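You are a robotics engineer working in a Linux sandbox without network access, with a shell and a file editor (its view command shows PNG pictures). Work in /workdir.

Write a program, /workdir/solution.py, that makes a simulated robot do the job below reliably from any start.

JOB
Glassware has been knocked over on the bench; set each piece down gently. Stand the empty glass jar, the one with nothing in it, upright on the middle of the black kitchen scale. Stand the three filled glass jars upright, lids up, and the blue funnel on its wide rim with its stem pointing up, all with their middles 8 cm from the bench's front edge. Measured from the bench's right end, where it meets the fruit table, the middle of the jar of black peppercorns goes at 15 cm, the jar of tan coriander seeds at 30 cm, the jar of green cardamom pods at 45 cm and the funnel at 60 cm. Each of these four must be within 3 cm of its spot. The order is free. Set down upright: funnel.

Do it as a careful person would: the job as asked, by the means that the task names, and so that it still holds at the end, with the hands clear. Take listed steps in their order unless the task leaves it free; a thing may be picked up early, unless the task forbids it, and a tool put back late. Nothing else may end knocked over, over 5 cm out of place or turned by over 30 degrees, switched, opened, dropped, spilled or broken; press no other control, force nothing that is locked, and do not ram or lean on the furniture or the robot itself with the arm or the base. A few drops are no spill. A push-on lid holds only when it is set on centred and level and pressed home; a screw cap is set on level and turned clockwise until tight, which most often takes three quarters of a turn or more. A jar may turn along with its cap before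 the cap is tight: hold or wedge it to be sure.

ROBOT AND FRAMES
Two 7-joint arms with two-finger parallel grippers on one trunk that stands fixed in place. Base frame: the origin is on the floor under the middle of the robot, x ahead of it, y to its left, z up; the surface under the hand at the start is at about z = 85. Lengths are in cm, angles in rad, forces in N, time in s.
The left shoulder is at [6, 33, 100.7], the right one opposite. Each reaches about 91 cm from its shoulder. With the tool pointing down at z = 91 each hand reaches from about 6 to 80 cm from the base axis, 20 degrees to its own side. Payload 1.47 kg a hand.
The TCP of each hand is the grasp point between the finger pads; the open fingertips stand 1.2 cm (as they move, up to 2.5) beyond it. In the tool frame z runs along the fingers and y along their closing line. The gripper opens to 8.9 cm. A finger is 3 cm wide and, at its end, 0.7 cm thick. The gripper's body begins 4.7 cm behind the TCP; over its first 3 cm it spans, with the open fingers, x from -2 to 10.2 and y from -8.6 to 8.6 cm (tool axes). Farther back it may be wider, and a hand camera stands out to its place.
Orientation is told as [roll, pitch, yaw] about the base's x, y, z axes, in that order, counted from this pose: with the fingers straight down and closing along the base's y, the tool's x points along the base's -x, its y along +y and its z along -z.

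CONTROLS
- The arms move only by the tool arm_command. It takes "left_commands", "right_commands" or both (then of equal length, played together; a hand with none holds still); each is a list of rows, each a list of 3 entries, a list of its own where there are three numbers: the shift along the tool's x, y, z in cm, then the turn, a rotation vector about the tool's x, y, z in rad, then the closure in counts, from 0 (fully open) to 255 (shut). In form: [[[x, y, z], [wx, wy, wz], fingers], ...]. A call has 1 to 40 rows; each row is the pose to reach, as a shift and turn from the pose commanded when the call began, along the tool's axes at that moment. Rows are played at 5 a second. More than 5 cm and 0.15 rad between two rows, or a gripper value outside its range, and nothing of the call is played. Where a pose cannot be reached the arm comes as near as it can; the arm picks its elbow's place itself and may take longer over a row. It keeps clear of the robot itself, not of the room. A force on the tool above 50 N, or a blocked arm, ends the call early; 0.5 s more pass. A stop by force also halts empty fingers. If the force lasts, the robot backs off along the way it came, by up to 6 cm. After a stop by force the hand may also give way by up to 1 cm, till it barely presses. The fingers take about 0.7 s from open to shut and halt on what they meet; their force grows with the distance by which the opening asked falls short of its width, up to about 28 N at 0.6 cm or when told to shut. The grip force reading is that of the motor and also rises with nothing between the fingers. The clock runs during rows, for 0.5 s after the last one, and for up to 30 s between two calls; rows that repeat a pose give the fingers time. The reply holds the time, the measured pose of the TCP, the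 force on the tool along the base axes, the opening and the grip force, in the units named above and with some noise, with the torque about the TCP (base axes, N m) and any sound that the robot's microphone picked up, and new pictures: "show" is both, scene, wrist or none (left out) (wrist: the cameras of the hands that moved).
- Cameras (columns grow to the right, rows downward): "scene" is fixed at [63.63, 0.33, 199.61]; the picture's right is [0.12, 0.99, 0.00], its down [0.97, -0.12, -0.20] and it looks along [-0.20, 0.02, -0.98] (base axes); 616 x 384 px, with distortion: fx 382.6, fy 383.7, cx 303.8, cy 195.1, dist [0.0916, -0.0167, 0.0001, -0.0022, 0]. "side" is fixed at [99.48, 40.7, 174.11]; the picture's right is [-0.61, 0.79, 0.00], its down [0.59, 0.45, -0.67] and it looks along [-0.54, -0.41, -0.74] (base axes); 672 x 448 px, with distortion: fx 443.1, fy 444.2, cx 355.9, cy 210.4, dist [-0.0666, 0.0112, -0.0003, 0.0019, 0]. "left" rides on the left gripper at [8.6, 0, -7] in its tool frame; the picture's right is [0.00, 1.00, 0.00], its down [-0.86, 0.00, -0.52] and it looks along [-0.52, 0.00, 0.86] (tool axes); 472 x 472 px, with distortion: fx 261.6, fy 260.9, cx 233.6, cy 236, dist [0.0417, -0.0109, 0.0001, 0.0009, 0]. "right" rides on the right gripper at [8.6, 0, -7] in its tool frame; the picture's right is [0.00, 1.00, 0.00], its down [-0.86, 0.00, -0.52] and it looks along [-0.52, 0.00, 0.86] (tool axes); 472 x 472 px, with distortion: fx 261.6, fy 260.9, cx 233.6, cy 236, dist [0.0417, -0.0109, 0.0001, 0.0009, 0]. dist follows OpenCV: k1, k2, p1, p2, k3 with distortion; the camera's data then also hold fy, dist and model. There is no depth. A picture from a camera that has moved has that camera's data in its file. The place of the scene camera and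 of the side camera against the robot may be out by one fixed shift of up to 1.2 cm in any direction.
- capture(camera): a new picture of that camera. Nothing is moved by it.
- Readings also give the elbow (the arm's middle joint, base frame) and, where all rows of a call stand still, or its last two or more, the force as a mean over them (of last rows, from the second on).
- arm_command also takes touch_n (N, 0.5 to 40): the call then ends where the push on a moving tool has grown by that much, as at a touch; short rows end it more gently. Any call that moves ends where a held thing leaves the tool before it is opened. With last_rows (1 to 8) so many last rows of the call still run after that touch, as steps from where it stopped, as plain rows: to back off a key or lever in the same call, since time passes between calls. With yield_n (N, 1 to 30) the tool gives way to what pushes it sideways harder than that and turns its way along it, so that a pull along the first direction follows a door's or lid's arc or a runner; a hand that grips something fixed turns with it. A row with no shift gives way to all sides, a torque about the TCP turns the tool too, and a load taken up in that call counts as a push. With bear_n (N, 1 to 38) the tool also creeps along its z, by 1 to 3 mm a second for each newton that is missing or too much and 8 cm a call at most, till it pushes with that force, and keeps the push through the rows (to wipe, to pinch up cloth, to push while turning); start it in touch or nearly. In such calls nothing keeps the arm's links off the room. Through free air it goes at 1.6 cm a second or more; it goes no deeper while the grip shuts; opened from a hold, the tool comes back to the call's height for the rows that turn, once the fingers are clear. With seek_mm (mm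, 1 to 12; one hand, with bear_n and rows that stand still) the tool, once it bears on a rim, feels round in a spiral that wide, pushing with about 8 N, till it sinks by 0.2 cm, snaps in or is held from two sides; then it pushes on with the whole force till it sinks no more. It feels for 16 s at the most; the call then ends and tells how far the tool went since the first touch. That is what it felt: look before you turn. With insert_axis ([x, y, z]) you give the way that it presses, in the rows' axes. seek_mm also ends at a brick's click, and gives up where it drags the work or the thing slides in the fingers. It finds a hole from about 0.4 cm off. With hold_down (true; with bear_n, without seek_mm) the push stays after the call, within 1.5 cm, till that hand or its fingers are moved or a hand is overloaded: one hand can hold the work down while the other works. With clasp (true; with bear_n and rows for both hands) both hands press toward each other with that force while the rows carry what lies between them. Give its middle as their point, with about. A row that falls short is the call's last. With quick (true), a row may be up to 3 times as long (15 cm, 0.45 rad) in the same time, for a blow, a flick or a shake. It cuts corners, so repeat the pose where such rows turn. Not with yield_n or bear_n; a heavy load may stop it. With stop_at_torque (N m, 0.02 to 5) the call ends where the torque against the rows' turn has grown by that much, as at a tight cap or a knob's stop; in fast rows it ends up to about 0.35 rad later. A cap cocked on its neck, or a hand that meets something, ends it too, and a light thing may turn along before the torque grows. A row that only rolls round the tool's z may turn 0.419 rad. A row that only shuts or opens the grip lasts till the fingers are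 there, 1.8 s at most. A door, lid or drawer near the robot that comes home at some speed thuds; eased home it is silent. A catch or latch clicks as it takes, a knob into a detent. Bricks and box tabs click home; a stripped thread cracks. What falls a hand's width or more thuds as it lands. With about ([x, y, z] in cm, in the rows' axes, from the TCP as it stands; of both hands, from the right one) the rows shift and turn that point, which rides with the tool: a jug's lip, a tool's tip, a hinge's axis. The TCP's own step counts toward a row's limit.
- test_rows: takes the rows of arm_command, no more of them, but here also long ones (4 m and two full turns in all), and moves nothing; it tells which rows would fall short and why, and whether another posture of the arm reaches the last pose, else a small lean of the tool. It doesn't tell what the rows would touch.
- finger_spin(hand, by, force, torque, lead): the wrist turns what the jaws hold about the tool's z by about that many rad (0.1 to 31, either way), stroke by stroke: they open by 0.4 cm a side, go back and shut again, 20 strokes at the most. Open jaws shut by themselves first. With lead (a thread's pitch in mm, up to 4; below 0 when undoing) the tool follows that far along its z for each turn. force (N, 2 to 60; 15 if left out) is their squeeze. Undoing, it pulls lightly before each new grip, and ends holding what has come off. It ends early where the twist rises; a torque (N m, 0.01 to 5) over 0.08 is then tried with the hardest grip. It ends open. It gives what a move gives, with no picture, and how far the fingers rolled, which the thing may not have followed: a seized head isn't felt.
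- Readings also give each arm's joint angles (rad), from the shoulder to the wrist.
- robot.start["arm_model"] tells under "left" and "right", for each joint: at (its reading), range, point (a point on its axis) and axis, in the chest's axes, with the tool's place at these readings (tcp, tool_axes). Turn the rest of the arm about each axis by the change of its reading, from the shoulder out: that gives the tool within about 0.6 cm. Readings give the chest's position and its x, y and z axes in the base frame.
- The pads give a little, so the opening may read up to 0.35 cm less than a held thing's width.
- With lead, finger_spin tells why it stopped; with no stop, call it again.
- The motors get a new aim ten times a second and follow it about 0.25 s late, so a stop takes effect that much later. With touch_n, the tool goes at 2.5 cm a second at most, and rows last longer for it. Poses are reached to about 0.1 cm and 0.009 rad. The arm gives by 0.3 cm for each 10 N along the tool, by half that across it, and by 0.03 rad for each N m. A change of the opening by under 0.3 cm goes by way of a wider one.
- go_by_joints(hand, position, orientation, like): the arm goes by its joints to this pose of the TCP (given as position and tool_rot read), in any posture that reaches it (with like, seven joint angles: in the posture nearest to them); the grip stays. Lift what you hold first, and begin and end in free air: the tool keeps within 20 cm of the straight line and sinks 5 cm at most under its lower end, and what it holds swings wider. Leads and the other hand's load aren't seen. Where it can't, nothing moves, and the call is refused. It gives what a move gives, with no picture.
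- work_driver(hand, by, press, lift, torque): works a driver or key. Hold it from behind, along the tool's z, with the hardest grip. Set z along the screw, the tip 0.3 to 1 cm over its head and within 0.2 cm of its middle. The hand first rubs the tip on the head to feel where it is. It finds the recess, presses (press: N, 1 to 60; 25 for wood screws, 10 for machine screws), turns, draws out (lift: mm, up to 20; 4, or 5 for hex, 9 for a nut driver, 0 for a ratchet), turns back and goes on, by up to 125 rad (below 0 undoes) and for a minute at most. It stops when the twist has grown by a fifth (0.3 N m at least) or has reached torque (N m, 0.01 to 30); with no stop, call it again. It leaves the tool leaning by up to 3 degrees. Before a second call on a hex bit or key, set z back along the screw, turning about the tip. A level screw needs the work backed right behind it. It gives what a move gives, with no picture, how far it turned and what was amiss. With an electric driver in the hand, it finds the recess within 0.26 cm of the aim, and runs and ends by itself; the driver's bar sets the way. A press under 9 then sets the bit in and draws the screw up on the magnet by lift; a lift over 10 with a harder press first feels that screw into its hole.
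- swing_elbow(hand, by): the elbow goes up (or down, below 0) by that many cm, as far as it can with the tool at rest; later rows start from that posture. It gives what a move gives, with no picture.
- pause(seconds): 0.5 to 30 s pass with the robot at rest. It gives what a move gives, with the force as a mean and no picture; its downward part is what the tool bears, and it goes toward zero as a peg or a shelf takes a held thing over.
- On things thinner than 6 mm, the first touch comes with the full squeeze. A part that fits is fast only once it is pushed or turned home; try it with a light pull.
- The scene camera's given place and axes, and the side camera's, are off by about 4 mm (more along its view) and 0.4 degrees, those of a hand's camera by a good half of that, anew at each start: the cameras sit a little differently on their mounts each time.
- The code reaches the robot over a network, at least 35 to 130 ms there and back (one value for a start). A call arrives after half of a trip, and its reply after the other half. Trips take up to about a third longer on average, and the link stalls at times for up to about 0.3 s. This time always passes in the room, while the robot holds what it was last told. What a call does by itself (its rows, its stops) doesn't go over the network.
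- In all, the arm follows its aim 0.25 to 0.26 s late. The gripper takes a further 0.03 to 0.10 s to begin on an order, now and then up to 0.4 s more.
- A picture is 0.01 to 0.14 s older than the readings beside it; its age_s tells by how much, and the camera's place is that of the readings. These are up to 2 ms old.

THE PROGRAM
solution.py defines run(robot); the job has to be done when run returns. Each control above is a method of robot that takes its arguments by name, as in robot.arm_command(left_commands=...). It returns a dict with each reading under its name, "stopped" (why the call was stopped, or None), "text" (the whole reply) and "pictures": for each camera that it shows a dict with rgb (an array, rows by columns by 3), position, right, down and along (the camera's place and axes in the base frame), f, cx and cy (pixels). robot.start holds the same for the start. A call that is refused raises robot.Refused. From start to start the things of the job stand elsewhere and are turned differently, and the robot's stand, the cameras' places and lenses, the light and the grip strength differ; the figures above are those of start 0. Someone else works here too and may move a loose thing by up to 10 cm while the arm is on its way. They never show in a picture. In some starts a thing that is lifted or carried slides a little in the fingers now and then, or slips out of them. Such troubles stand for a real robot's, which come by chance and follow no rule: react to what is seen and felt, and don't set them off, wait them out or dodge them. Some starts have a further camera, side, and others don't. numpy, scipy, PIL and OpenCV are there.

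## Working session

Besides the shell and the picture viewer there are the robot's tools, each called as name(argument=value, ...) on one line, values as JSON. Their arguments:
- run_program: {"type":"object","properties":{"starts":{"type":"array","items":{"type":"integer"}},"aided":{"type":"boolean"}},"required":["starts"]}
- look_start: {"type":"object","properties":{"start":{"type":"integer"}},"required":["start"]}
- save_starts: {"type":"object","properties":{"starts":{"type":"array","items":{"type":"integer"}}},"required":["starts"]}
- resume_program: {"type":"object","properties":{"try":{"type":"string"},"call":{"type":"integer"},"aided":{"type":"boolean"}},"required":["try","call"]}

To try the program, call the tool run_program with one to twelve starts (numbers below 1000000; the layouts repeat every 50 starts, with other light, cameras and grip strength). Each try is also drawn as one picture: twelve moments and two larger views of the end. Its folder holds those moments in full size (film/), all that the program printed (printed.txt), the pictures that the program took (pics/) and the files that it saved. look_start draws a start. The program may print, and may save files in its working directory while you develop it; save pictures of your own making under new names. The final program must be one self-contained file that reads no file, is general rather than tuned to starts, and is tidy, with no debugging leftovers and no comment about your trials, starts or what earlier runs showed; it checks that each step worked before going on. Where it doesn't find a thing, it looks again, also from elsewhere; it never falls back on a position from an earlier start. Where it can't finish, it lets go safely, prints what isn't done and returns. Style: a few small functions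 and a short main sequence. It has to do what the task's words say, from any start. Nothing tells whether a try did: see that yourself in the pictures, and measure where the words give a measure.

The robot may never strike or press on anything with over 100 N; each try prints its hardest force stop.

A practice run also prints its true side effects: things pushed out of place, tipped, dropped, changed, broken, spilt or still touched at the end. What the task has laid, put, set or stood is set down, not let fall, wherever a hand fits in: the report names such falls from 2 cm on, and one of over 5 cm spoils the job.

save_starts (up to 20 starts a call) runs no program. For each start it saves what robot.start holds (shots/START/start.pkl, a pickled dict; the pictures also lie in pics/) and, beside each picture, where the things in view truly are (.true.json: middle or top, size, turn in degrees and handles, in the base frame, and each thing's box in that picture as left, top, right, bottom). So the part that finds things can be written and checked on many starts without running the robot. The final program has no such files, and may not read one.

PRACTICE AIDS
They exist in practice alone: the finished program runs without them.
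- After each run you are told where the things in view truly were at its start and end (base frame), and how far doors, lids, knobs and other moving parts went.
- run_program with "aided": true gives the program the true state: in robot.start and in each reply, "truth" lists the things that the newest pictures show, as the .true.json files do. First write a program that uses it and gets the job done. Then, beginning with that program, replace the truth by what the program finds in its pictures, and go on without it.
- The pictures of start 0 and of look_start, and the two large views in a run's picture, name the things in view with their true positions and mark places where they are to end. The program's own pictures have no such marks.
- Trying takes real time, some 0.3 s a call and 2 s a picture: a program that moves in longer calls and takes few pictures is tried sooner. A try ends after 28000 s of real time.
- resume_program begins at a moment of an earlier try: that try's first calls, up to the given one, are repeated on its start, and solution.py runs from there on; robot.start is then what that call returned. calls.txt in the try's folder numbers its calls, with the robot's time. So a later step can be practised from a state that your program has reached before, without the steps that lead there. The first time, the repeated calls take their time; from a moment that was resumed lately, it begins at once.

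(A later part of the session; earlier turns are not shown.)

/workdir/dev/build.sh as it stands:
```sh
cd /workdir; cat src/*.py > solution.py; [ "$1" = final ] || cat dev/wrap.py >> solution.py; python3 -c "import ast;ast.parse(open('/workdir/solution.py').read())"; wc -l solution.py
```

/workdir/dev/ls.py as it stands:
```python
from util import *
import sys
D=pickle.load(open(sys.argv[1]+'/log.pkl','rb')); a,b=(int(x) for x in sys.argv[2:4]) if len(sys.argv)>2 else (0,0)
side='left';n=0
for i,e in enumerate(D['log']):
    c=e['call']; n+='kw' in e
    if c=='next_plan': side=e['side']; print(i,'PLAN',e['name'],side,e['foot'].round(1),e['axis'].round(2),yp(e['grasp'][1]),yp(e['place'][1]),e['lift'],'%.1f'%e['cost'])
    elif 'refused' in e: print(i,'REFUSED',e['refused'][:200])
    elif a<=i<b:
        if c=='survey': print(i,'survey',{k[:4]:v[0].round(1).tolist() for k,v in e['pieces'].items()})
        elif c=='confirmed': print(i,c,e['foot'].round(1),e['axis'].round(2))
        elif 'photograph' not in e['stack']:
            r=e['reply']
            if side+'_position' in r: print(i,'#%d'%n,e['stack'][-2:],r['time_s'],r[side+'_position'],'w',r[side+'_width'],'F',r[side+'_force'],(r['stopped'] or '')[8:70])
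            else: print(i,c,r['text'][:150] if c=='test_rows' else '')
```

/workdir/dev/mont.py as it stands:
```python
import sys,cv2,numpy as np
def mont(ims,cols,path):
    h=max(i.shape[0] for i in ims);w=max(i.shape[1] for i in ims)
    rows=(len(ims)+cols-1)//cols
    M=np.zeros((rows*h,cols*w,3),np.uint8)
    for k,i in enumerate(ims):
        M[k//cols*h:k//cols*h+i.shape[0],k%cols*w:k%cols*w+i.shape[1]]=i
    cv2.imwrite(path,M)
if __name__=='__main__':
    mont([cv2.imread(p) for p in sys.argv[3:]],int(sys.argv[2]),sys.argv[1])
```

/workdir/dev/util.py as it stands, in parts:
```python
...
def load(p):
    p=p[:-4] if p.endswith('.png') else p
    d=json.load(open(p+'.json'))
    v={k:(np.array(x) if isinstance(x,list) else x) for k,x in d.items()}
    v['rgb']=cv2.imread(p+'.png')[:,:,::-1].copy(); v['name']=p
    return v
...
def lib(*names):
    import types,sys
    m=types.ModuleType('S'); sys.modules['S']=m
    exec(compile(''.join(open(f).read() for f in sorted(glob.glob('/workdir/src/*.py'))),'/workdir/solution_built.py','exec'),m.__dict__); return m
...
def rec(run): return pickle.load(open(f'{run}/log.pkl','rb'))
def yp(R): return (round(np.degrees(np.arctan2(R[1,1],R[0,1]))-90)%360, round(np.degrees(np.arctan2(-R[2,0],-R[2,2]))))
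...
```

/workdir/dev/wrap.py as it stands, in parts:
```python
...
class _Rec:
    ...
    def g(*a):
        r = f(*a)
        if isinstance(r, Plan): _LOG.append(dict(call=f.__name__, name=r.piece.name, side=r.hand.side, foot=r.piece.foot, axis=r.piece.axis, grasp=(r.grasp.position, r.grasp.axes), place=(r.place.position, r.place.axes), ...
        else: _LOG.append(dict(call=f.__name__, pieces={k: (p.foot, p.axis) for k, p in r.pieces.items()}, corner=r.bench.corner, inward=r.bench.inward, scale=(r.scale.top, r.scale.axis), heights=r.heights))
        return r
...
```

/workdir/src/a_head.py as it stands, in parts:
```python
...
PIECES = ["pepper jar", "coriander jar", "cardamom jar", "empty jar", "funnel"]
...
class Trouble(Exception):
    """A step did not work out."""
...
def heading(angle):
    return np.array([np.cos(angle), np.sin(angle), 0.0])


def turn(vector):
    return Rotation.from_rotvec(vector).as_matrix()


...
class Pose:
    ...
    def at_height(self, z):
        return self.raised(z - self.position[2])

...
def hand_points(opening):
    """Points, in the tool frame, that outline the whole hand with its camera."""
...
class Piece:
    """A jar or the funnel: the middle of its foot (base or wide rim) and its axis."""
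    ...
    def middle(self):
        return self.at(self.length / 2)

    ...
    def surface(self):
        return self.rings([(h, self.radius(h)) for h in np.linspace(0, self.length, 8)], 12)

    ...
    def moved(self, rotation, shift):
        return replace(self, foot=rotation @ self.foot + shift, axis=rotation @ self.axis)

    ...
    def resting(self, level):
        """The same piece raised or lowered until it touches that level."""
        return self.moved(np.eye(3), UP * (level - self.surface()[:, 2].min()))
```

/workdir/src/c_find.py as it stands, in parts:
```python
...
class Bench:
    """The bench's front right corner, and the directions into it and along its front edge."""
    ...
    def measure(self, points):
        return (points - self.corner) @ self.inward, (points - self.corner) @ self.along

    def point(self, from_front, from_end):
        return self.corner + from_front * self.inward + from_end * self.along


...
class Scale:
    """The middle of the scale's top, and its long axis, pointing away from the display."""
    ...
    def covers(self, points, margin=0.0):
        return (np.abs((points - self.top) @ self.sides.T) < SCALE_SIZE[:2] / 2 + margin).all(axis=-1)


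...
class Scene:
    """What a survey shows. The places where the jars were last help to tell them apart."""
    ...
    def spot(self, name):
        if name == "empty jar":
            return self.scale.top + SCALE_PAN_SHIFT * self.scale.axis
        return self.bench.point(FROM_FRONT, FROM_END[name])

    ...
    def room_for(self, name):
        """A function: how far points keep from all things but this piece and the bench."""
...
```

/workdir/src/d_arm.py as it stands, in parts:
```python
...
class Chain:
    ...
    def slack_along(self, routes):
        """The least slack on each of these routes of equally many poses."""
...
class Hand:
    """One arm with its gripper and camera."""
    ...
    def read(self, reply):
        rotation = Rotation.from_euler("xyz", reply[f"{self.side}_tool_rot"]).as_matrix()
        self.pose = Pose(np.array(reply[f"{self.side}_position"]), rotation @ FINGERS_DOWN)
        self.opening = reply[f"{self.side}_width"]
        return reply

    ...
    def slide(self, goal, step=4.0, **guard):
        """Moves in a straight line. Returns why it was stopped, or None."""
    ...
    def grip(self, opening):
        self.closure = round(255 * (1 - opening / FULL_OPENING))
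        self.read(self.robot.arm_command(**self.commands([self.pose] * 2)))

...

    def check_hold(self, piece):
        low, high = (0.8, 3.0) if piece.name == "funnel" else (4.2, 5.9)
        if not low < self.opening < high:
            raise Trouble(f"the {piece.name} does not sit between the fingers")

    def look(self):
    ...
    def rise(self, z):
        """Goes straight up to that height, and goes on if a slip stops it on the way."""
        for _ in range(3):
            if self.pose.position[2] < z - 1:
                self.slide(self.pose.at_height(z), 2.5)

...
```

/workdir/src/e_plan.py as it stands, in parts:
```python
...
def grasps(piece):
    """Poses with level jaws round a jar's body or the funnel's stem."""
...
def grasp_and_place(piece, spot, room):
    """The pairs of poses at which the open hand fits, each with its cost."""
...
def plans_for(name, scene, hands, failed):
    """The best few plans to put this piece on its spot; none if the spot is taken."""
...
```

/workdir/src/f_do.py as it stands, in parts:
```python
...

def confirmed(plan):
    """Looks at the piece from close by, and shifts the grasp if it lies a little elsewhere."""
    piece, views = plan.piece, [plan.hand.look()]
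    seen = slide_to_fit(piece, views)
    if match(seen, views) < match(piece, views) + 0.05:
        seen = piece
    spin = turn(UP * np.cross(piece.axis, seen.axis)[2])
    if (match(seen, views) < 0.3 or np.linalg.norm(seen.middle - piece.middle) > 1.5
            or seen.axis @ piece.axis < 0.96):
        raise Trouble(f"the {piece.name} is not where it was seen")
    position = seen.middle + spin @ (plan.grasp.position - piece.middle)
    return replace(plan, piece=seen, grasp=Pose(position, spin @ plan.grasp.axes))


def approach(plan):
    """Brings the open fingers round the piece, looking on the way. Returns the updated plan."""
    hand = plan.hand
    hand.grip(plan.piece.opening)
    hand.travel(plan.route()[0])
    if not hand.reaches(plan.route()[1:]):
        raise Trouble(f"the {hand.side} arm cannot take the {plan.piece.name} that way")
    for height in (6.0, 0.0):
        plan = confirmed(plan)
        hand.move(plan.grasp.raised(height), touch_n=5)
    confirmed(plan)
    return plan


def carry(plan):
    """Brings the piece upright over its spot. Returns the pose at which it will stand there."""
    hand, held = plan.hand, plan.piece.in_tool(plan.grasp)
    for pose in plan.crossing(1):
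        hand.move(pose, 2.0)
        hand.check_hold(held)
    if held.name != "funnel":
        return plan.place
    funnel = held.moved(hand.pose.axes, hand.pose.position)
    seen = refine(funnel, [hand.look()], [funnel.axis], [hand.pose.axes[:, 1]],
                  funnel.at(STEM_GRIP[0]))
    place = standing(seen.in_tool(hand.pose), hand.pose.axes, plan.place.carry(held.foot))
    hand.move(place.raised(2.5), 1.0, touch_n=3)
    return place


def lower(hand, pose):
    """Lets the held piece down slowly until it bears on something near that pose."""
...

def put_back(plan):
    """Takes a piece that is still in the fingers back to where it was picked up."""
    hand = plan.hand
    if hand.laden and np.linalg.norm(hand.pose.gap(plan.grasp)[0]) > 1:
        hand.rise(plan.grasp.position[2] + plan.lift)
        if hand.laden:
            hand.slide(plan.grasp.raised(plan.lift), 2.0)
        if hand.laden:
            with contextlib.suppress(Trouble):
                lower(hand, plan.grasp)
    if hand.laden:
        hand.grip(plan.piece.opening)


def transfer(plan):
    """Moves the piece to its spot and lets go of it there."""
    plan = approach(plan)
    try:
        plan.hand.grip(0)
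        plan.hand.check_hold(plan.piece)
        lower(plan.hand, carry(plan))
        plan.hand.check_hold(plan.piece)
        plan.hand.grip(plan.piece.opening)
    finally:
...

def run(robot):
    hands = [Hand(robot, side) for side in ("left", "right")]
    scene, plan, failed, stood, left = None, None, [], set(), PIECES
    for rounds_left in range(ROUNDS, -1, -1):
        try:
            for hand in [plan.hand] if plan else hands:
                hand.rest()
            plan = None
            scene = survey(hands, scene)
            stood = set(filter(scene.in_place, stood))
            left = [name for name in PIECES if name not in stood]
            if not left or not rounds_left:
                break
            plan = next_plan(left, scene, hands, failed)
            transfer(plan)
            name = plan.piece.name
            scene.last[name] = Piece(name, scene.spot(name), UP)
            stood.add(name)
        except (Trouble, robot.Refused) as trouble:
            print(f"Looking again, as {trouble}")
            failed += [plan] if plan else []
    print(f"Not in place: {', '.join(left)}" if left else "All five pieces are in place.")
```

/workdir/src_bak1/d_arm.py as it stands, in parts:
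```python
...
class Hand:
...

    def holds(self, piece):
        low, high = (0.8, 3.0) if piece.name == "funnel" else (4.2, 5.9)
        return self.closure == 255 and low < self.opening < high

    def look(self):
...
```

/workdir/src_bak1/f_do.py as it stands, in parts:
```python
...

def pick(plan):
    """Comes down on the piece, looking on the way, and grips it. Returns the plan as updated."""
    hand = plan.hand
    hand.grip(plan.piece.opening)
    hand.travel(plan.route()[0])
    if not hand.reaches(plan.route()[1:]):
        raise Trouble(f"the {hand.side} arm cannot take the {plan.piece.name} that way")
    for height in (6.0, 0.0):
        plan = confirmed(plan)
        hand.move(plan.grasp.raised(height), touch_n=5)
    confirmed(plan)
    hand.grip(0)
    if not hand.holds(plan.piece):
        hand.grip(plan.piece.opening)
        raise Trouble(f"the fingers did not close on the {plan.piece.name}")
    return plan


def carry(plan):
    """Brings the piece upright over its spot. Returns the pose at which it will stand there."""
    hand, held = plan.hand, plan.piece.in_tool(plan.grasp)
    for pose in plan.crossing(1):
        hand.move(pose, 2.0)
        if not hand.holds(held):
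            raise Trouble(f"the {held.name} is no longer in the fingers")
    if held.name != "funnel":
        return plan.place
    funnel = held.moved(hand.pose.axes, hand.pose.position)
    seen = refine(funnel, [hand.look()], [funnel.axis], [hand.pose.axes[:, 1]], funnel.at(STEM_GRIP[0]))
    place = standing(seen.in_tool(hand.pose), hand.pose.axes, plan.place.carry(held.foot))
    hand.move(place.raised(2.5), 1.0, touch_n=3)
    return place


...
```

```bash
cd /workdir && python3 dev/ls.py runs/008_start9 98 114 | sed -n 5,20p; python3 - <<'E'
import pickle
D=pickle.load(open('/workdir/runs/008_start9/log.pkl','rb'))
for i in range(103,108):
    e=D['log'][i]
    if 'reply' in e: print(i,e['reply'].get('stopped'),'|',e['reply']['text'][:100].replace('\n',' '), e['reply'].get('left_grasp_force'))
E
cat runs/008_start9/printed.txt
```

```text
98 capture 
99 confirmed [52.5  7.  87.6] [-1.    0.01  0.  ]
100 #82 ['move', 'slide'] 208.2 [46.69, 7.03, 88.11] w 7.68 F [0.0, 0.3, -0.5] 
101 capture 
102 confirmed [52.5  7.  87.6] [-1.    0.01  0.  ]
103 #84 ['pick', 'grip'] 209.9 [46.69, 7.02, 88.12] w 5.36 F [0.0, 0.6, 0.7] 
104 #85 ['move', 'slide'] 211.6 [46.85, 6.93, 93.08] w 0.01 F [0.4, 0.1, 5.8] 
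105 #86 ['rest', 'slide'] 212.6 [46.88, 6.92, 95.82] w 0.01 F [0.0, 0.2, 3.0] in row 3 (left hand): the held thing left the tool; the comman
106 #87 ['rest', 'travel'] 215.6 [36.02, 42.06, 120.01] w 0.01 F [-0.2, -0.5, -0.9] 
107 #88 ['rest', 'grip'] 217.4 [36.01, 42.05, 120.01] w 8.82 F [0.3, 0.0, 0.2] 
113 survey {'funn': [68.8, 18.9, 90.3], 'pepp': [30.5, -32.4, 85.0], 'cori': [30.2, -17.4, 85.0], 'card': [30.1, -2.1, 85.0], 'empt': [53.3, 10.3, 87.6]}
114 PLAN empty jar left [53.3 10.3 87.6] [-1.   -0.01  0.  ] (181, -45) (121, 45) 4.5 2.1
141 PLAN funnel left [68.8 19.  90.3] [-0.21  0.9  -0.38] (103, -55) (133, 58) 8 3.2
103 None | time_s: 209.9 left_position: [46.69, 7.02, 88.12] left_tool_rot: [0.0, 0.783, 3.124] left_force: [0. 27.6
104 None | time_s: 211.6 left_position: [46.85, 6.93, 93.08] left_tool_rot: [0.004, 0.79, 3.136] left_force: [0 21.4
105 stopped in row 3 (left hand): the held thing left the tool; the commanded pose is now the measured one | time_s: 212.6 left_position: [46.88, 6.92, 95.82] left_tool_rot: [0.011, 0.799, 3.14] left_force: [0 16.4
106 None | time_s: 215.6 left_position: [36.02, 42.06, 120.01] left_tool_rot: [0.0, 0.262, -3.14] left_force: [ 16.4
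107 None | time_s: 217.4 left_position: [36.01, 42.05, 120.01] left_tool_rot: [0.0, 0.262, -3.14] left_force: [ 0.0
Looking again, as the empty jar is no longer in the fingers
All five pieces are in place.
```

```bash
cd /workdir && python3 - <<'E'
def sub(f,a,b):
    s=open(f).read(); assert s.count(a)==1,(f,a,s.count(a)); open(f,'w').write(s.replace(a,b))
sub('src/d_arm.py','''    def check_hold(self, piece):
        low, high = (0.8, 3.0) if piece.name == "funnel" else (4.2, 5.9)
        if not low < self.opening < high:
            raise Trouble(f"the {piece.name} does not sit between the fingers")
''','''    def holds(self, piece):
        low, high = (0.8, 3.0) if piece.name == "funnel" else (4.2, 5.9)
        return low < self.opening < high
''')
f='src/f_do.py'
sub(f,'''def approach(plan):
    """Brings the open fingers round the piece, looking on the way. Returns the updated plan."""
''','''def pick(plan):
    """Comes down on the piece, looking on the way, and grips it. Returns the plan as updated."""
''')
sub(f,'''    confirmed(plan)
    return plan
''','''    confirmed(plan)
    hand.grip(0)
    if not hand.holds(plan.piece):
        hand.grip(plan.piece.opening)
        raise Trouble(f"the fingers did not close on the {plan.piece.name}")
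    return plan
''')
sub(f,'''        hand.check_hold(held)
''','''        if not hand.holds(held):
            raise Trouble(f"the {held.name} has slipped")
''')
s=open(f).read()
i,j=s.index('def put_back'),s.index('def run(')
s=s[:i]+'''def put_back(plan):
    """Takes a piece that is still in the fingers back to where it was picked up."""
    hand, raised = plan.hand, plan.grasp.raised(plan.lift)
    hand.rise(max(raised.position[2], hand.pose.position[2] + 2))
    if hand.laden:
        hand.slide(raised, 2.0)
        with contextlib.suppress(Trouble):
            lower(hand, plan.grasp)
        hand.grip(plan.piece.opening)


def transfer(plan):
    """Moves the piece to its spot and lets go of it there."""
    plan = pick(plan)
    try:
        lower(plan.hand, carry(plan))
        plan.hand.grip(plan.piece.opening)
    finally:
        if plan.hand.laden:
            put_back(plan)


'''+s[j:]
open(f,'w').write(s)
E
sh dev/build.sh
```

```text
947 solution.py
```

run_program(starts=[18,3,5,6,8,10], aided=true)

```text
start 18: the program ran to its end; ended at 306 s after 121 calls; force stops 0; side effects: none; picture: runs/009_start18/film.png
truly, at the start (base frame, cm): glass spice jar middle [48.1, 11.9, 87.7], turned -90.0 degrees; kitchen scale pan top [35.8, 38.0, 86.8], turned -90.0 degrees; glass spice jar middle [49.1, -3.8, 87.7], turned -90.0 degrees; packing bench top [35.0, 60.0, 85.0], turned -90.0 degrees; glass spice jar middle [57.0, -15.1, 87.7], turned 0.0 degrees; glass spice jar middle [68.2, -14.5, 89.6], turned 154.0 degrees; funnel middle [68.3, 29.4, 87.4], turned -8.0 degrees; lid middle [44.9, -3.8, 87.7], turned -90.0 degrees; lid middle [43.8, 11.9, 87.7], turned -90.0 degrees
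truly, at the end (base frame, cm): glass spice jar middle [35.5, 38.1, 91.4], turned -90.0 degrees; kitchen scale pan top [35.8, 38.0, 86.8], turned -90.0 degrees; glass spice jar middle [30.1, 3.2, 89.6], turned -105.0 degrees; packing bench top [35.0, 60.0, 85.0], turned -90.0 degrees; glass spice jar middle [30.0, -11.9, 89.6], turned -40.0 degrees; glass spice jar middle [30.3, -27.0, 89.6], turned 158.0 degrees; funnel middle [30.4, 19.0, 91.2], turned 88.0 degrees; lid middle [35.5, 38.1, 95.7], turned -90.0 degrees; lid middle [30.3, -27.0, 93.9], turned 158.0 degrees; kitchen scale middle [34.0, 38.0, 85.9], turned -90.0 degrees; kitchen scale tare button middle [25.4, 32.5, 86.9], slid to -0.0 (shut 0.0, open 0.2); papaya middle [54.7, -58.2, 94.7], turned -172.0 degrees; lid middle [30.0, -11.9, 93.9], turned -40.0 degrees; papaya middle [38.5, -59.5, 86.1], turned 89.0 degrees; papaya middle [30.3, -60.3, 84.5], turned -90.0 degrees; flour scoop middle [59.0, 52.5, 87.1], turned 0.0 degrees
truly, parts that move: kitchen scale tare button slides from 0 (shut) to 2 (open) mm: -0 at the start, -0 to -0 on the way, -0 at the end; cash box lid turns from 0 (shut) to 105 (open) degrees: -0 at the start, -0 to -0 on the way, -0 at the end; cash box key turns from 0 (shut) to -90 (open) degrees: -90 at the start, -90 to -90 on the way, -90 at the end
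All five pieces are in place.

start 3: the program ran to its end; ended at 291 s after 121 calls; force stops 0; side effects: none; picture: runs/009_start3/film.png
truly, at the start (base frame, cm): glass spice jar middle [48.1, -3.1, 87.7], turned -90.0 degrees; kitchen scale pan top [35.8, 23.0, 86.8], turned -90.0 degrees; glass spice jar middle [49.1, -18.9, 87.7], turned -90.0 degrees; packing bench top [35.0, 45.0, 85.0], turned -90.0 degrees; glass spice jar middle [57.0, -30.2, 87.7], turned 0.0 degrees; glass spice jar middle [68.4, -33.7, 89.6], turned -71.0 degrees; funnel middle [68.3, 14.4, 87.4], turned -8.0 degrees; lid middle [43.8, -3.1, 87.7], turned -90.0 degrees; lid middle [44.9, -18.8, 87.7], turned -90.0 degrees; kitchen scale tare button middle [25.4, 17.5, 86.9], slid to -0.0 (shut 0.0, open 0.2); kitchen scale middle [34.0, 23.0, 85.9], turned -90.0 degrees
truly, at the end (base frame, cm): glass spice jar middle [35.2, 23.6, 91.4], turned -29.0 degrees; kitchen scale pan top [35.8, 23.0, 86.8], turned -90.0 degrees; glass spice jar middle [29.9, -12.4, 89.6], turned -103.0 degrees; packing bench top [35.0, 45.0, 85.0], turned -90.0 degrees; glass spice jar middle [29.8, -27.4, 89.6], turned -99.0 degrees; glass spice jar middle [29.9, -42.1, 89.6], turned -72.0 degrees; funnel middle [29.9, 3.4, 91.2], turned 87.0 degrees; lid middle [29.9, -42.1, 93.9], turned -72.0 degrees; lid middle [29.8, -27.4, 93.9], turned -99.0 degrees; lid middle [35.2, 23.6, 95.7], turned -29.0 degrees; lid middle [29.9, -12.4, 93.9], turned -103.0 degrees; kitchen scale middle [34.0, 23.0, 85.9], turned -90.0 degrees; chickpea tub middle [57.0, 50.0, 88.8], turned -90.0 degrees; flour scoop middle [59.0, 37.5, 87.1], turned 0.0 degrees; kitchen scale tare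 button middle [25.4, 17.5, 86.9], slid to -0.0 (shut 0.0, open 0.2)
truly, parts that move: kitchen scale tare button slides from 0 (shut) to 2 (open) mm: -0 at the start, -0 to -0 on the way, -0 at the end; cash box lid turns from 0 (shut) to 105 (open) degrees: -0 at the start, -0 to -0 on the way, -0 at the end; cash box key turns from 0 (shut) to -90 (open) degrees: -90 at the start, -90 to -90 on the way, -90 at the end
All five pieces are in place.

start 5: the program ran to its end; ended at 292 s after 121 calls; force stops 0; side effects: none; picture: runs/009_start5/film.png
truly, at the start (base frame, cm): glass spice jar middle [48.1, 1.9, 87.7], turned -90.0 degrees; kitchen scale pan top [35.8, 28.0, 86.8], turned -90.0 degrees; glass spice jar middle [49.1, -13.8, 87.7], turned -90.0 degrees; packing bench top [35.0, 50.0, 85.0], turned -90.0 degrees; glass spice jar middle [57.0, -25.1, 87.7], turned 0.0 degrees; glass spice jar middle [66.3, -25.7, 89.6], turned 102.0 degrees; funnel middle [68.3, 19.4, 87.4], turned -8.0 degrees; lid middle [43.8, 1.9, 87.7], turned -90.0 degrees; lid middle [44.9, -13.8, 87.7], turned -90.0 degrees; kitchen scale tare button middle [25.4, 22.5, 86.9], slid to -0.0 (shut 0.0, open 0.2); kitchen scale middle [34.0, 28.0, 85.9], turned -90.0 degrees
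truly, at the end (base frame, cm): glass spice jar middle [35.3, 28.2, 91.4], turned -30.0 degrees; kitchen scale pan top [35.8, 28.0, 86.8], turned -90.0 degrees; glass spice jar middle [30.3, -6.9, 89.6], turned -103.0 degrees; packing bench top [35.0, 50.0, 85.0], turned -90.0 degrees; glass spice jar middle [30.1, -22.0, 89.6], turned -160.0 degrees; glass spice jar middle [30.2, -36.9, 89.6], turned 102.0 degrees; funnel middle [30.5, 8.9, 91.2], turned 87.0 degrees; lid middle [30.2, -36.9, 93.9], turned 102.0 degrees; lid middle [35.3, 28.2, 95.7], turned -30.0 degrees; lid middle [30.1, -22.0, 93.9], turned -160.0 degrees; kitchen scale middle [34.0, 28.0, 85.9], turned -90.0 degrees; kitchen scale tare button middle [25.4, 22.5, 86.9], slid to -0.0 (shut 0.0, open 0.2); flour scoop middle [59.0, 42.5, 87.1], turned 0.0 degrees; chickpea tub middle [57.0, 55.0, 88.8], turned -90.0 degrees; lid middle [30.3, -6.9, 93.9], turned -103.0 degrees; papaya middle [54.7, -68.2, 94.7], turned -172.0 degrees
truly, parts that move: kitchen scale tare button slides from 0 (shut) to 2 (open) mm: -0 at the start, -0 to -0 on the way, -0 at the end; cash box lid turns from 0 (shut) to 105 (open) degrees: -0 at the start, -0 to -0 on the way, -0 at the end; cash box key turns from 0 (shut) to -90 (open) degrees: -90 at the start, -90 to -90 on the way, -90 at the end
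All five pieces are in place.

start 6: the program ran to its end; ended at 375 s after 159 calls; force stops 0; side effects: none; picture: runs/009_start6/film.png
truly, at the start (base frame, cm): glass spice jar middle [48.1, 1.9, 87.7], turned -90.0 degrees; kitchen scale pan top [35.8, 28.0, 86.8], turned -90.0 degrees; glass spice jar middle [49.1, -13.9, 87.7], turned -90.0 degrees; packing bench top [35.0, 50.0, 85.0], turned -90.0 degrees; glass spice jar middle [57.0, -25.2, 87.7], turned 0.0 degrees; glass spice jar middle [68.6, -23.5, 89.6], turned -77.0 degrees; funnel middle [68.3, 19.4, 87.4], turned -8.0 degrees; lid middle [43.9, 1.9, 87.7], turned -90.0 degrees; kitchen scale tare button middle [25.4, 22.5, 86.9], slid to -0.0 (shut 0.0, open 0.2); lid middle [44.9, -13.8, 87.7], turned -90.0 degrees; kitchen scale middle [34.0, 28.0, 85.9], turned -90.0 degrees
truly, at the end (base frame, cm): glass spice jar middle [34.7, 28.3, 91.4], turned -70.0 degrees; kitchen scale pan top [35.8, 28.0, 86.8], turned -90.0 degrees; glass spice jar middle [29.6, -7.2, 89.6], turned -44.0 degrees; packing bench top [35.0, 50.0, 85.0], turned -90.0 degrees; glass spice jar middle [29.3, -22.0, 89.6], turned -73.0 degrees; glass spice jar middle [29.0, -36.6, 89.6], turned -45.0 degrees; funnel middle [29.6, 8.9, 91.2], turned 86.0 degrees; lid middle [29.0, -36.6, 93.9], turned -45.0 degrees; lid middle [34.7, 28.3, 95.7], turned -70.0 degrees; lid middle [29.3, -22.0, 93.9], turned -73.0 degrees; kitchen scale middle [34.0, 28.0, 85.9], turned -90.0 degrees; kitchen scale tare button middle [25.4, 22.5, 86.9], slid to -0.0 (shut 0.0, open 0.2); flour scoop middle [59.0, 42.5, 87.1], turned 0.0 degrees; chickpea tub middle [57.0, 55.0, 88.8], turned -90.0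 degrees; lid middle [29.6, -7.2, 93.9], turned -44.0 degrees; papaya middle [54.7, -68.2, 94.7], turned -172.0 degrees
truly, parts that move: kitchen scale tare button slides from 0 (shut) to 2 (open) mm: -0 at the start, -0 to -0 on the way, -0 at the end; cash box lid turns from 0 (shut) to 105 (open) degrees: -0 at the start, -0 to -0 on the way, -0 at the end; cash box key turns from 0 (shut) to -90 (open) degrees: -90 at the start, -90 to -90 on the way, -90 at the end
Looking again, as the cardamom jar has slipped
Looking again, as the empty jar has slipped
All five pieces are in place.

start 8: the program ran to its end; ended at 284 s after 121 calls; force stops 0; side effects: none; picture: runs/009_start8/film.png
truly, at the start (base frame, cm): glass spice jar middle [48.1, 1.9, 87.7], turned -90.0 degrees; kitchen scale pan top [35.8, 28.0, 86.8], turned -90.0 degrees; glass spice jar middle [49.1, -13.9, 87.7], turned -90.0 degrees; packing bench top [35.0, 50.0, 85.0], turned -90.0 degrees; glass spice jar middle [57.0, -25.2, 87.7], turned 0.0 degrees; glass spice jar middle [67.4, -24.3, 89.6], turned 155.0 degrees; funnel middle [68.3, 19.4, 87.4], turned -8.0 degrees; lid middle [43.9, 1.9, 87.7], turned -90.0 degrees; kitchen scale tare button middle [25.4, 22.5, 86.9], slid to -0.0 (shut 0.0, open 0.2); kitchen scale middle [34.0, 28.0, 85.9], turned -90.0 degrees
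truly, at the end (base frame, cm): glass spice jar middle [35.2, 28.5, 91.4], turned -30.0 degrees; kitchen scale pan top [35.8, 28.0, 86.8], turned -90.0 degrees; glass spice jar middle [30.2, -7.1, 89.6], turned -104.0 degrees; packing bench top [35.0, 50.0, 85.0], turned -90.0 degrees; glass spice jar middle [30.2, -22.1, 89.6], turned -100.0 degrees; glass spice jar middle [30.2, -37.2, 89.6], turned -174.0 degrees; funnel middle [30.3, 8.6, 91.2], turned 89.0 degrees; lid middle [30.2, -37.2, 93.9], turned -174.0 degrees; lid middle [35.2, 28.5, 95.7], turned -30.0 degrees; lid middle [30.2, -22.1, 93.9], turned -100.0 degrees; kitchen scale middle [34.0, 28.0, 85.9], turned -90.0 degrees; kitchen scale tare button middle [25.4, 22.5, 86.9], slid to -0.0 (shut 0.0, open 0.2); flour scoop middle [59.0, 42.5, 87.1], turned 0.0 degrees; chickpea tub middle [57.0, 55.0, 88.8], turned -90.0 degrees; lid middle [30.2, -7.1, 93.9], turned -104.0 degrees; papaya middle [54.7, -68.2, 94.7], turned -172.0 degrees
truly, parts that move: kitchen scale tare button slides from 0 (shut) to 2 (open) mm: -0 at the start, -0 to -0 on the way, -0 at the end; cash box lid turns from 0 (shut) to 105 (open) degrees: -0 at the start, -0 to -0 on the way, -0 at the end; cash box key turns from 0 (shut) to -90 (open) degrees: -90 at the start, -90 to -90 on the way, -90 at the end
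All five pieces are in place.

start 10: the program ran to its end; ended at 275 s after 121 calls; force stops 0; side effects: none; picture: runs/009_start10/film.png
truly, at the start (base frame, cm): glass spice jar middle [53.1, 1.9, 87.7], turned -90.0 degrees; kitchen scale pan top [40.8, 28.0, 86.8], turned -90.0 degrees; glass spice jar middle [54.1, -13.9, 87.7], turned -90.0 degrees; packing bench top [40.0, 50.0, 85.0], turned -90.0 degrees; glass spice jar middle [62.0, -25.2, 87.7], turned 0.0 degrees; glass spice jar middle [72.1, -24.1, 89.6], turned -14.0 degrees; funnel middle [73.3, 19.4, 87.4], turned -8.0 degrees; lid middle [49.9, -13.9, 87.7], turned -90.0 degrees; lid middle [48.9, 1.9, 87.7], turned -90.0 degrees; kitchen scale tare button middle [30.4, 22.5, 86.9], slid to -0.0 (shut 0.0, open 0.2)
truly, at the end (base frame, cm): glass spice jar middle [40.1, 28.5, 91.4], turned -30.0 degrees; kitchen scale pan top [40.8, 28.0, 86.8], turned -90.0 degrees; glass spice jar middle [35.5, -6.7, 89.6], turned -104.0 degrees; packing bench top [40.0, 50.0, 85.0], turned -90.0 degrees; glass spice jar middle [35.5, -21.8, 89.6], turned -160.0 degrees; glass spice jar middle [36.0, -37.2, 89.6], turned -15.0 degrees; funnel middle [34.6, 8.0, 91.2], turned -153.0 degrees; lid middle [36.0, -37.2, 93.9], turned -15.0 degrees; lid middle [40.1, 28.5, 95.7], turned -30.0 degrees; lid middle [35.5, -21.8, 93.9], turned -160.0 degrees; kitchen scale middle [39.0, 28.0, 85.9], turned -90.0 degrees; kitchen scale tare button middle [30.4, 22.5, 86.9], slid to -0.0 (shut 0.0, open 0.2); lid middle [35.5, -6.7, 93.9], turned -104.0 degrees; flour scoop middle [64.0, 42.5, 87.1], turned 0.0 degrees; chickpea tub middle [62.0, 55.0, 88.8], turned -90.0 degrees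; papaya middle [59.7, -68.2, 94.7], turned -172.0 degrees
truly, parts that move: kitchen scale tare button slides from 0 (shut) to 2 (open) mm: -0 at the start, -0 to -0 on the way, -0 at the end; cash box lid turns from 0 (shut) to 105 (open) degrees: -0 at the start, -0 to -0 on the way, -0 at the end; cash box key turns from 0 (shut) to -90 (open) degrees: -90 at the start, -90 to -90 on the way, -90 at the end
All five pieces are in place.
```

```bash
cd /workdir && cat > dev/cov.py <<'E'
from util import *
import sys,time
S=lib()
class R: pass
rng=np.random.default_rng(int(sys.argv[1])); out=[]
for run in sys.argv[3:]:
    D=rec(run); r=R(); r.start=D['start']; hands=[S.Hand(r,s) for s in('left','right')]
    SV=[e for e in D['log'] if e['call']=='survey'][:5]
    for n in range(int(sys.argv[2])):
        k=rng.integers(5); e=SV[k]; name=S.PIECES[k]
        sc=S.Scene.__new__(S.Scene); sc.bench=S.Bench(e['corner'],e['inward'],np.cross(S.UP,e['inward'])); sc.scale=S.Scale(*e['scale'])
        sc.heights=e['heights'].copy(); sc.pieces={a:S.Piece(a,*p) for a,p in e['pieces'].items()}
        old=sc.pieces[name]; sc.heights[old.covers(S.GRID,1.3).any(axis=2)]=0
        room=sc.room_for(name)
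        while True:
            mode=rng.choice(['nudge','slip','stand'],p=[.4,.5,.1])
            a=rng.uniform(0,2*np.pi); d=S.heading(rng.uniform(0,7))*rng.uniform(2,10)
            if mode=='nudge':
                sp=S.turn(S.UP*rng.uniform(-.6,.6)); p=old.moved(sp,old.middle-sp@old.middle+d)
            else:
                t=rng.uniform(); m=old.middle*(1-t)+sc.spot(name)*t+d*.7
                sl=S.FUNNEL_SLOPE if name=='funnel' else 0
                ax=S.UP if mode=='stand' else S.heading(a)*np.cos(sl)-S.UP*np.sin(sl)
                p=S.Piece(name,m-ax*old.length/2,ax).resting(S.BENCH_Z)
            if room(p.surface())>0.8 and min(sc.bench.measure(p.middle))>3.5: break
        sc.pieces[name]=p; t0=time.time()
        P=[q for q in S.plans_for(name,sc,hands,[]) if q.cost<np.inf]
        b=min(P,key=lambda q:q.cost) if P else None
        ff=sc.bench.measure(p.middle)
        print(run[-7:],name[:4],mode,'at %.0f %.0f'%ff,'hd %.0f'%np.degrees(np.arctan2(p.axis[1],p.axis[0])),'up' if p.upright else '  ','room %.1f'%room(p.surface()),
              ('%s %s %s %s cost %.1f'%(b.hand.side[0],yp(b.grasp.axes),yp(b.place.axes),b.lift,b.cost)) if b else 'NONE',flush=True)
E
export OMP_NUM_THREADS=1
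(timeout 550 python3 dev/cov.py 1 50 runs/009_start3 runs/009_start10 > out/c1.txt &  timeout 550 python3 dev/cov.py 2 50 runs/009_start18 runs/009_start8 > out/c2.txt; wait); cat out/c1.txt out/c2.txt | wc -l; grep -h NONE out/c1.txt out/c2.txt | sort -k2
```

```text
200
_start3 cori slip at 32 25 hd 52    room 3.3 NONE
_start8 empt slip at 26 60 hd -36    room 5.0 NONE
start18 funn nudge at 47 76 hd 75    room 3.5 NONE
start18 funn nudge at 48 70 hd 72    room 2.1 NONE
start18 funn nudge at 50 76 hd 82    room 2.4 NONE
start18 funn slip at 25 62 hd -54    room 2.0 NONE
start10 funn slip at 33 67 hd -34    room 3.0 NONE
start10 funn slip at 39 69 hd -76    room 5.9 NONE
_start3 funn slip at 45 71 hd -67    room 3.9 NONE
start18 funn slip at 45 73 hd -42    room 4.0 NONE
_start3 pepp slip at 15 12 hd 164    room 7.8 NONE
```

```bash
cd /workdir && cat out/c1.txt out/c2.txt | grep -v NONE | awk '{print $NF, $0}' | sort -rn | head -32 | cut -d' ' -f2-; cat out/c1.txt out/c2.txt | awk '{print $2,$3}' | sort | uniq -c
```

```text
_start8 card nudge at 20 31 hd 166    room 3.5 l (166, -35) (166, 55) 4.5 cost 9.4
_start8 cori slip at 36 26 hd 17    room 3.0 r (197, 5) (317, -85) 4.5 cost 9.0
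_start3 card nudge at 21 31 hd -160    room 4.9 l (200, -35) (170, 55) 4.5 cost 8.1
start18 funn nudge at 41 80 hd 135    room 7.9 l (135, -45) (135, 68) 8 cost 7.5
_start8 pepp slip at 27 26 hd -75    room 1.4 r (105, 25) (75, -65) 4.5 cost 6.7
start10 card slip at 9 40 hd -72    room 1.0 l (108, 15) (198, -75) 4.5 cost 6.5
_start3 card slip at 22 43 hd -30    room 4.9 l (150, 5) (210, -85) 4.5 cost 6.3
_start8 funn slip at 20 66 hd 37    room 2.1 l (217, 25) (217, -88) 8 cost 5.8
start10 card slip at 24 38 hd -41    room 3.3 r (139, 15) (109, -75) 4.5 cost 5.7
start10 empt slip at 14 67 hd -167    room 0.9 r (193, -45) (133, 45) 4.5 cost 5.2
_start8 empt nudge at 32 58 hd -151    room 2.0 l (209, -55) (179, 35) 4.5 cost 5.2
_start3 cori slip at 34 24 hd 106    room 3.0 r (286, 15) (316, -75) 4.5 cost 5.0
_start3 card slip at 25 46 hd -77    room 1.1 r (103, 15) (133, -75) 4.5 cost 5.0
start18 funn slip at 36 69 hd 38    room 5.6 l (218, 25) (218, -88) 8 cost 4.4
start18 funn nudge at 45 74 hd 120    room 3.1 l (300, 25) (210, -88) 8 cost 4.4
start18 funn slip at 14 63 hd 39    room 4.3 l (39, -55) (189, 58) 6 cost 4.3
_start3 cori slip at 13 23 hd -87    room 1.6 r (93, 15) (123, -75) 4.5 cost 4.3
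start10 card slip at 19 43 hd -23    room 5.9 l (157, 5) (217, -85) 4.5 cost 4.2
start10 funn nudge at 40 75 hd 110    room 2.0 l (290, 25) (230, -88) 8 cost 4.1
start18 funn slip at 34 66 hd 158    room 2.8 l (158, -55) (158, 58) 8 cost 4.0
start10 funn nudge at 40 77 hd 94    room 2.8 l (94, -45) (214, 68) 6 cost 4.0
start18 funn nudge at 51 76 hd 119    room 2.1 l (119, -45) (179, 68) 8 cost 3.9
start10 pepp slip at 23 23 hd 57    room 4.1 r (237, 15) (87, -75) 3 cost 3.9
_start8 empt slip at 27 61 hd -70    room 4.5 r (110, 15) (170, -75) 4.5 cost 3.9
_start8 card slip at 25 43 hd -80    room 3.8 r (100, 25) (160, -65) 4.5 cost 3.8
_start3 funn slip at 22 64 hd -138    room 1.5 l (42, 25) (12, -88) 8 cost 3.8
_start3 funn nudge at 45 81 hd 95    room 2.0 l (95, -55) (245, 58) 6 cost 3.8
start10 pepp slip at 26 18 hd 79    room 2.1 r (259, 15) (109, -75) 3 cost 3.6
start10 pepp slip at 24 20 hd 78    room 4.3 r (258, 25) (108, -65) 3 cost 3.5
start10 funn slip at 16 56 hd -31    room 6.0 r (149, 25) (149, -88) 8 cost 3.5
start10 funn slip at 11 61 hd -27    room 2.8 r (153, 25) (153, -88) 8 cost 3.5
_start8 funn slip at 30 66 hd 173    room 4.6 r (173, -55) (323, 58) 6 cost 3.5
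     10 card nudge
     26 card slip
      8 card stand
     12 cori nudge
     14 cori slip
      4 cori stand
     22 empt nudge
     14 empt slip
      7 empt stand
     17 funn nudge
     21 funn slip
      3 funn stand
     15 pepp nudge
     20 pepp slip
      7 pepp stand
```

```bash
cd /workdir && cat > dev/scn.py <<'E'
from util import *
S=lib()
class R: pass
def setup(run,k):
    D=rec(run); r=R(); r.start=D['start']; hands=[S.Hand(r,s) for s in('left','right')]
    e=[e for e in D['log'] if e['call']=='survey'][k]; name=S.PIECES[k]
    sc=S.Scene.__new__(S.Scene); sc.bench=S.Bench(e['corner'],e['inward'],np.cross(S.UP,e['inward'])); sc.scale=S.Scale(*e['scale'])
    sc.heights=e['heights'].copy(); sc.pieces={a:S.Piece(a,*p) for a,p in e['pieces'].items()}
    sc.heights[sc.pieces[name].covers(S.GRID,1.3).any(axis=2)]=0
    return sc,hands,name
def lay(sc,name,f,e,hd):
    sl=S.FUNNEL_SLOPE if name=='funnel' else 0; ax=S.heading(np.radians(hd))*np.cos(sl)-S.UP*np.sin(sl)
    sc.pieces[name]=S.Piece(name,sc.bench.point(f,e)-ax*sc.pieces[name].length/2,ax).resting(S.BENCH_Z)
E
cat > dev/t23.py <<'E'
from scn import *
for run,k,f,e,hd in [('3',1,32,25,52),('8',3,26,60,-36),('18',4,47,76,75),('18',4,48,70,72),('18',4,25,62,-54),('10',4,33,67,-34),('10',4,39,69,-76),('3',4,45,71,-67),('3',0,15,12,164)]:
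    sc,hands,name=setup('runs/009_start'+run,k); lay(sc,name,f,e,hd); p=sc.pieces[name]; room=sc.room_for(name); out=S.hand_points(p.opening)
    G=list(S.grasps(p)); print(name,f,e,hd,p.middle.round(),'options',len(list(S.grasp_and_place(p,sc.spot(name),room))))
    sl=[h.chain.slack_along([[g.at_height(105),g] for g in G]) for h in hands]
    print('   ',' | '.join('%d,%d r%.1f %s%s'%(*yp(g.axes),room(g.carry(out)),'L'*int(a>.05),'R'*int(b>.05)) for g,a,b in zip(G,*sl) if not p.covers(g.carry(out),.1).any()))
E
python3 dev/t23.py
```

```text
coriander jar 32 25 52 [ 54. -32.  88.] options 0
    52,-65 r-6.0 R | 52,-55 r-4.6 R | 52,-45 r-3.2 R | 52,-35 r-1.4 R | 52,-25 r-0.5 R | 52,-15 r0.8 R | 52,-5 r3.0 R | 52,5 r5.1 R | 52,15 r6.0 R | 52,25 r6.0 R | 52,35 r6.0 R | 52,45 r6.1 R | 232,-55 r6.2 R | 232,-45 r5.5 R | 232,-35 r3.6 R | 232,-25 r2.1 R | 232,-15 r0.7 R | 232,-5 r-0.4 R | 232,5 r-1.4 R | 232,15 r-2.4 R | 232,25 r-3.9 R | 232,35 r-4.5 R | 232,45 r-4.8 R
empty jar 26 60 -36 [48.  8. 88.] options 15
    324,-65 r-5.2 R | 324,-55 r-3.2 R | 324,-45 r-1.6 R | 324,-35 r-0.7 R | 324,-25 r0.5 R | 324,-15 r3.2 R | 324,-5 r5.0 R | 324,5 r7.1 R | 324,15 r5.7 R | 324,25 r4.1 LR | 324,35 r3.1 LR | 324,45 r2.1 R | 144,-55 r4.5 LR | 144,-45 r5.7 LR | 144,-35 r5.9 LR | 144,-25 r4.0 LR | 144,-15 r2.1 LR | 144,-5 r0.7 LR | 144,5 r-0.6 LR | 144,15 r-1.6 LR | 144,25 r-2.6 LR | 144,35 r-3.6 LR | 144,45 r-4.0 R
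funnel 47 76 75 [69. 34. 88.] options 56
    75,-65 r-0.6  | 75,-55 r0.4  | 75,-45 r3.0  | 75,-35 r4.8  | 75,-25 r5.0  | 75,-15 r5.3  | 255,-15 r6.1 L | 255,-5 r5.9 L | 255,5 r5.6 L | 255,15 r4.5  | 255,25 r2.7  | 255,35 r1.7  | 255,45 r1.2 
funnel 48 70 72 [70. 28. 88.] options 60
    72,-65 r-0.4  | 72,-55 r1.9  | 72,-45 r1.9  | 72,-35 r2.9  | 72,-25 r4.3  | 72,-15 r5.1  | 252,-15 r6.1 L | 252,-5 r5.8 L | 252,5 r5.5 L | 252,15 r5.1  | 252,25 r4.3  | 252,35 r2.9  | 252,45 r1.9 
funnel 25 62 -54 [47. 20. 88.] options 0
    306,-65 r-5.3 R | 306,-55 r-3.9 LR | 306,-45 r-2.5 LR | 306,-35 r-0.6 LR | 306,-25 r1.9 LR | 306,-15 r3.7 LR | 126,-15 r2.9 L | 126,-5 r1.1 L | 126,5 r-0.6 LR | 126,15 r-1.7 LR | 126,25 r-2.7 LR | 126,35 r-3.9 LR | 126,45 r-4.0 LR
funnel 33 67 -34 [60. 15. 88.] options 50
    326,-65 r-0.7  | 326,-55 r0.8  | 326,-45 r1.6  | 326,-35 r2.0  | 326,-25 r2.6  | 326,-15 r3.4  | 146,-15 r5.6 L | 146,-5 r4.8 L | 146,5 r3.3 L | 146,15 r2.1  | 146,25 r1.3  | 146,35 r0.1  | 146,45 r-0.1 
funnel 39 69 -76 [66. 17. 88.] options 18
    284,-65 r-4.6 R | 284,-55 r-1.8  | 284,-45 r0.8  | 284,-35 r2.8  | 284,-25 r4.9  | 284,-15 r5.8  | 104,-15 r5.3 L | 104,-5 r3.9 L | 104,5 r1.8 L | 104,15 r-0.3  | 104,25 r-1.4  | 104,35 r-2.9  | 104,45 r-4.3 
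funnel 45 71 -67 [67. 14. 88.] options 49
    293,-65 r-0.8  | 293,-55 r0.8  | 293,-45 r1.2  | 293,-35 r1.1  | 293,-25 r1.0  | 293,-15 r1.0  | 113,-15 r0.8 L | 113,-5 r0.8 L | 113,5 r0.9  | 113,15 r1.0  | 113,25 r0.6  | 113,35 r0.5  | 113,45 r0.0 
pepper jar 15 12 164 [ 37. -45.  88.] options 81
    164,-65 r4.5  | 164,-55 r4.3  | 164,-45 r4.1  | 164,-35 r3.9  | 164,-25 r3.6 R | 164,-15 r3.4 R | 164,-5 r3.2 R | 164,5 r2.9 R | 164,15 r2.7 R | 164,25 r2.4 R | 164,35 r2.1 R | 164,45 r1.9 R | 344,-55 r1.8  | 344,-45 r1.9  | 344,-35 r2.1  | 344,-25 r2.4  | 344,-15 r2.7  | 344,-5 r2.9  | 344,5 r3.2  | 344,15 r3.4  | 344,25 r3.6 R | 344,35 r3.9  | 344,45 r4.1 
```

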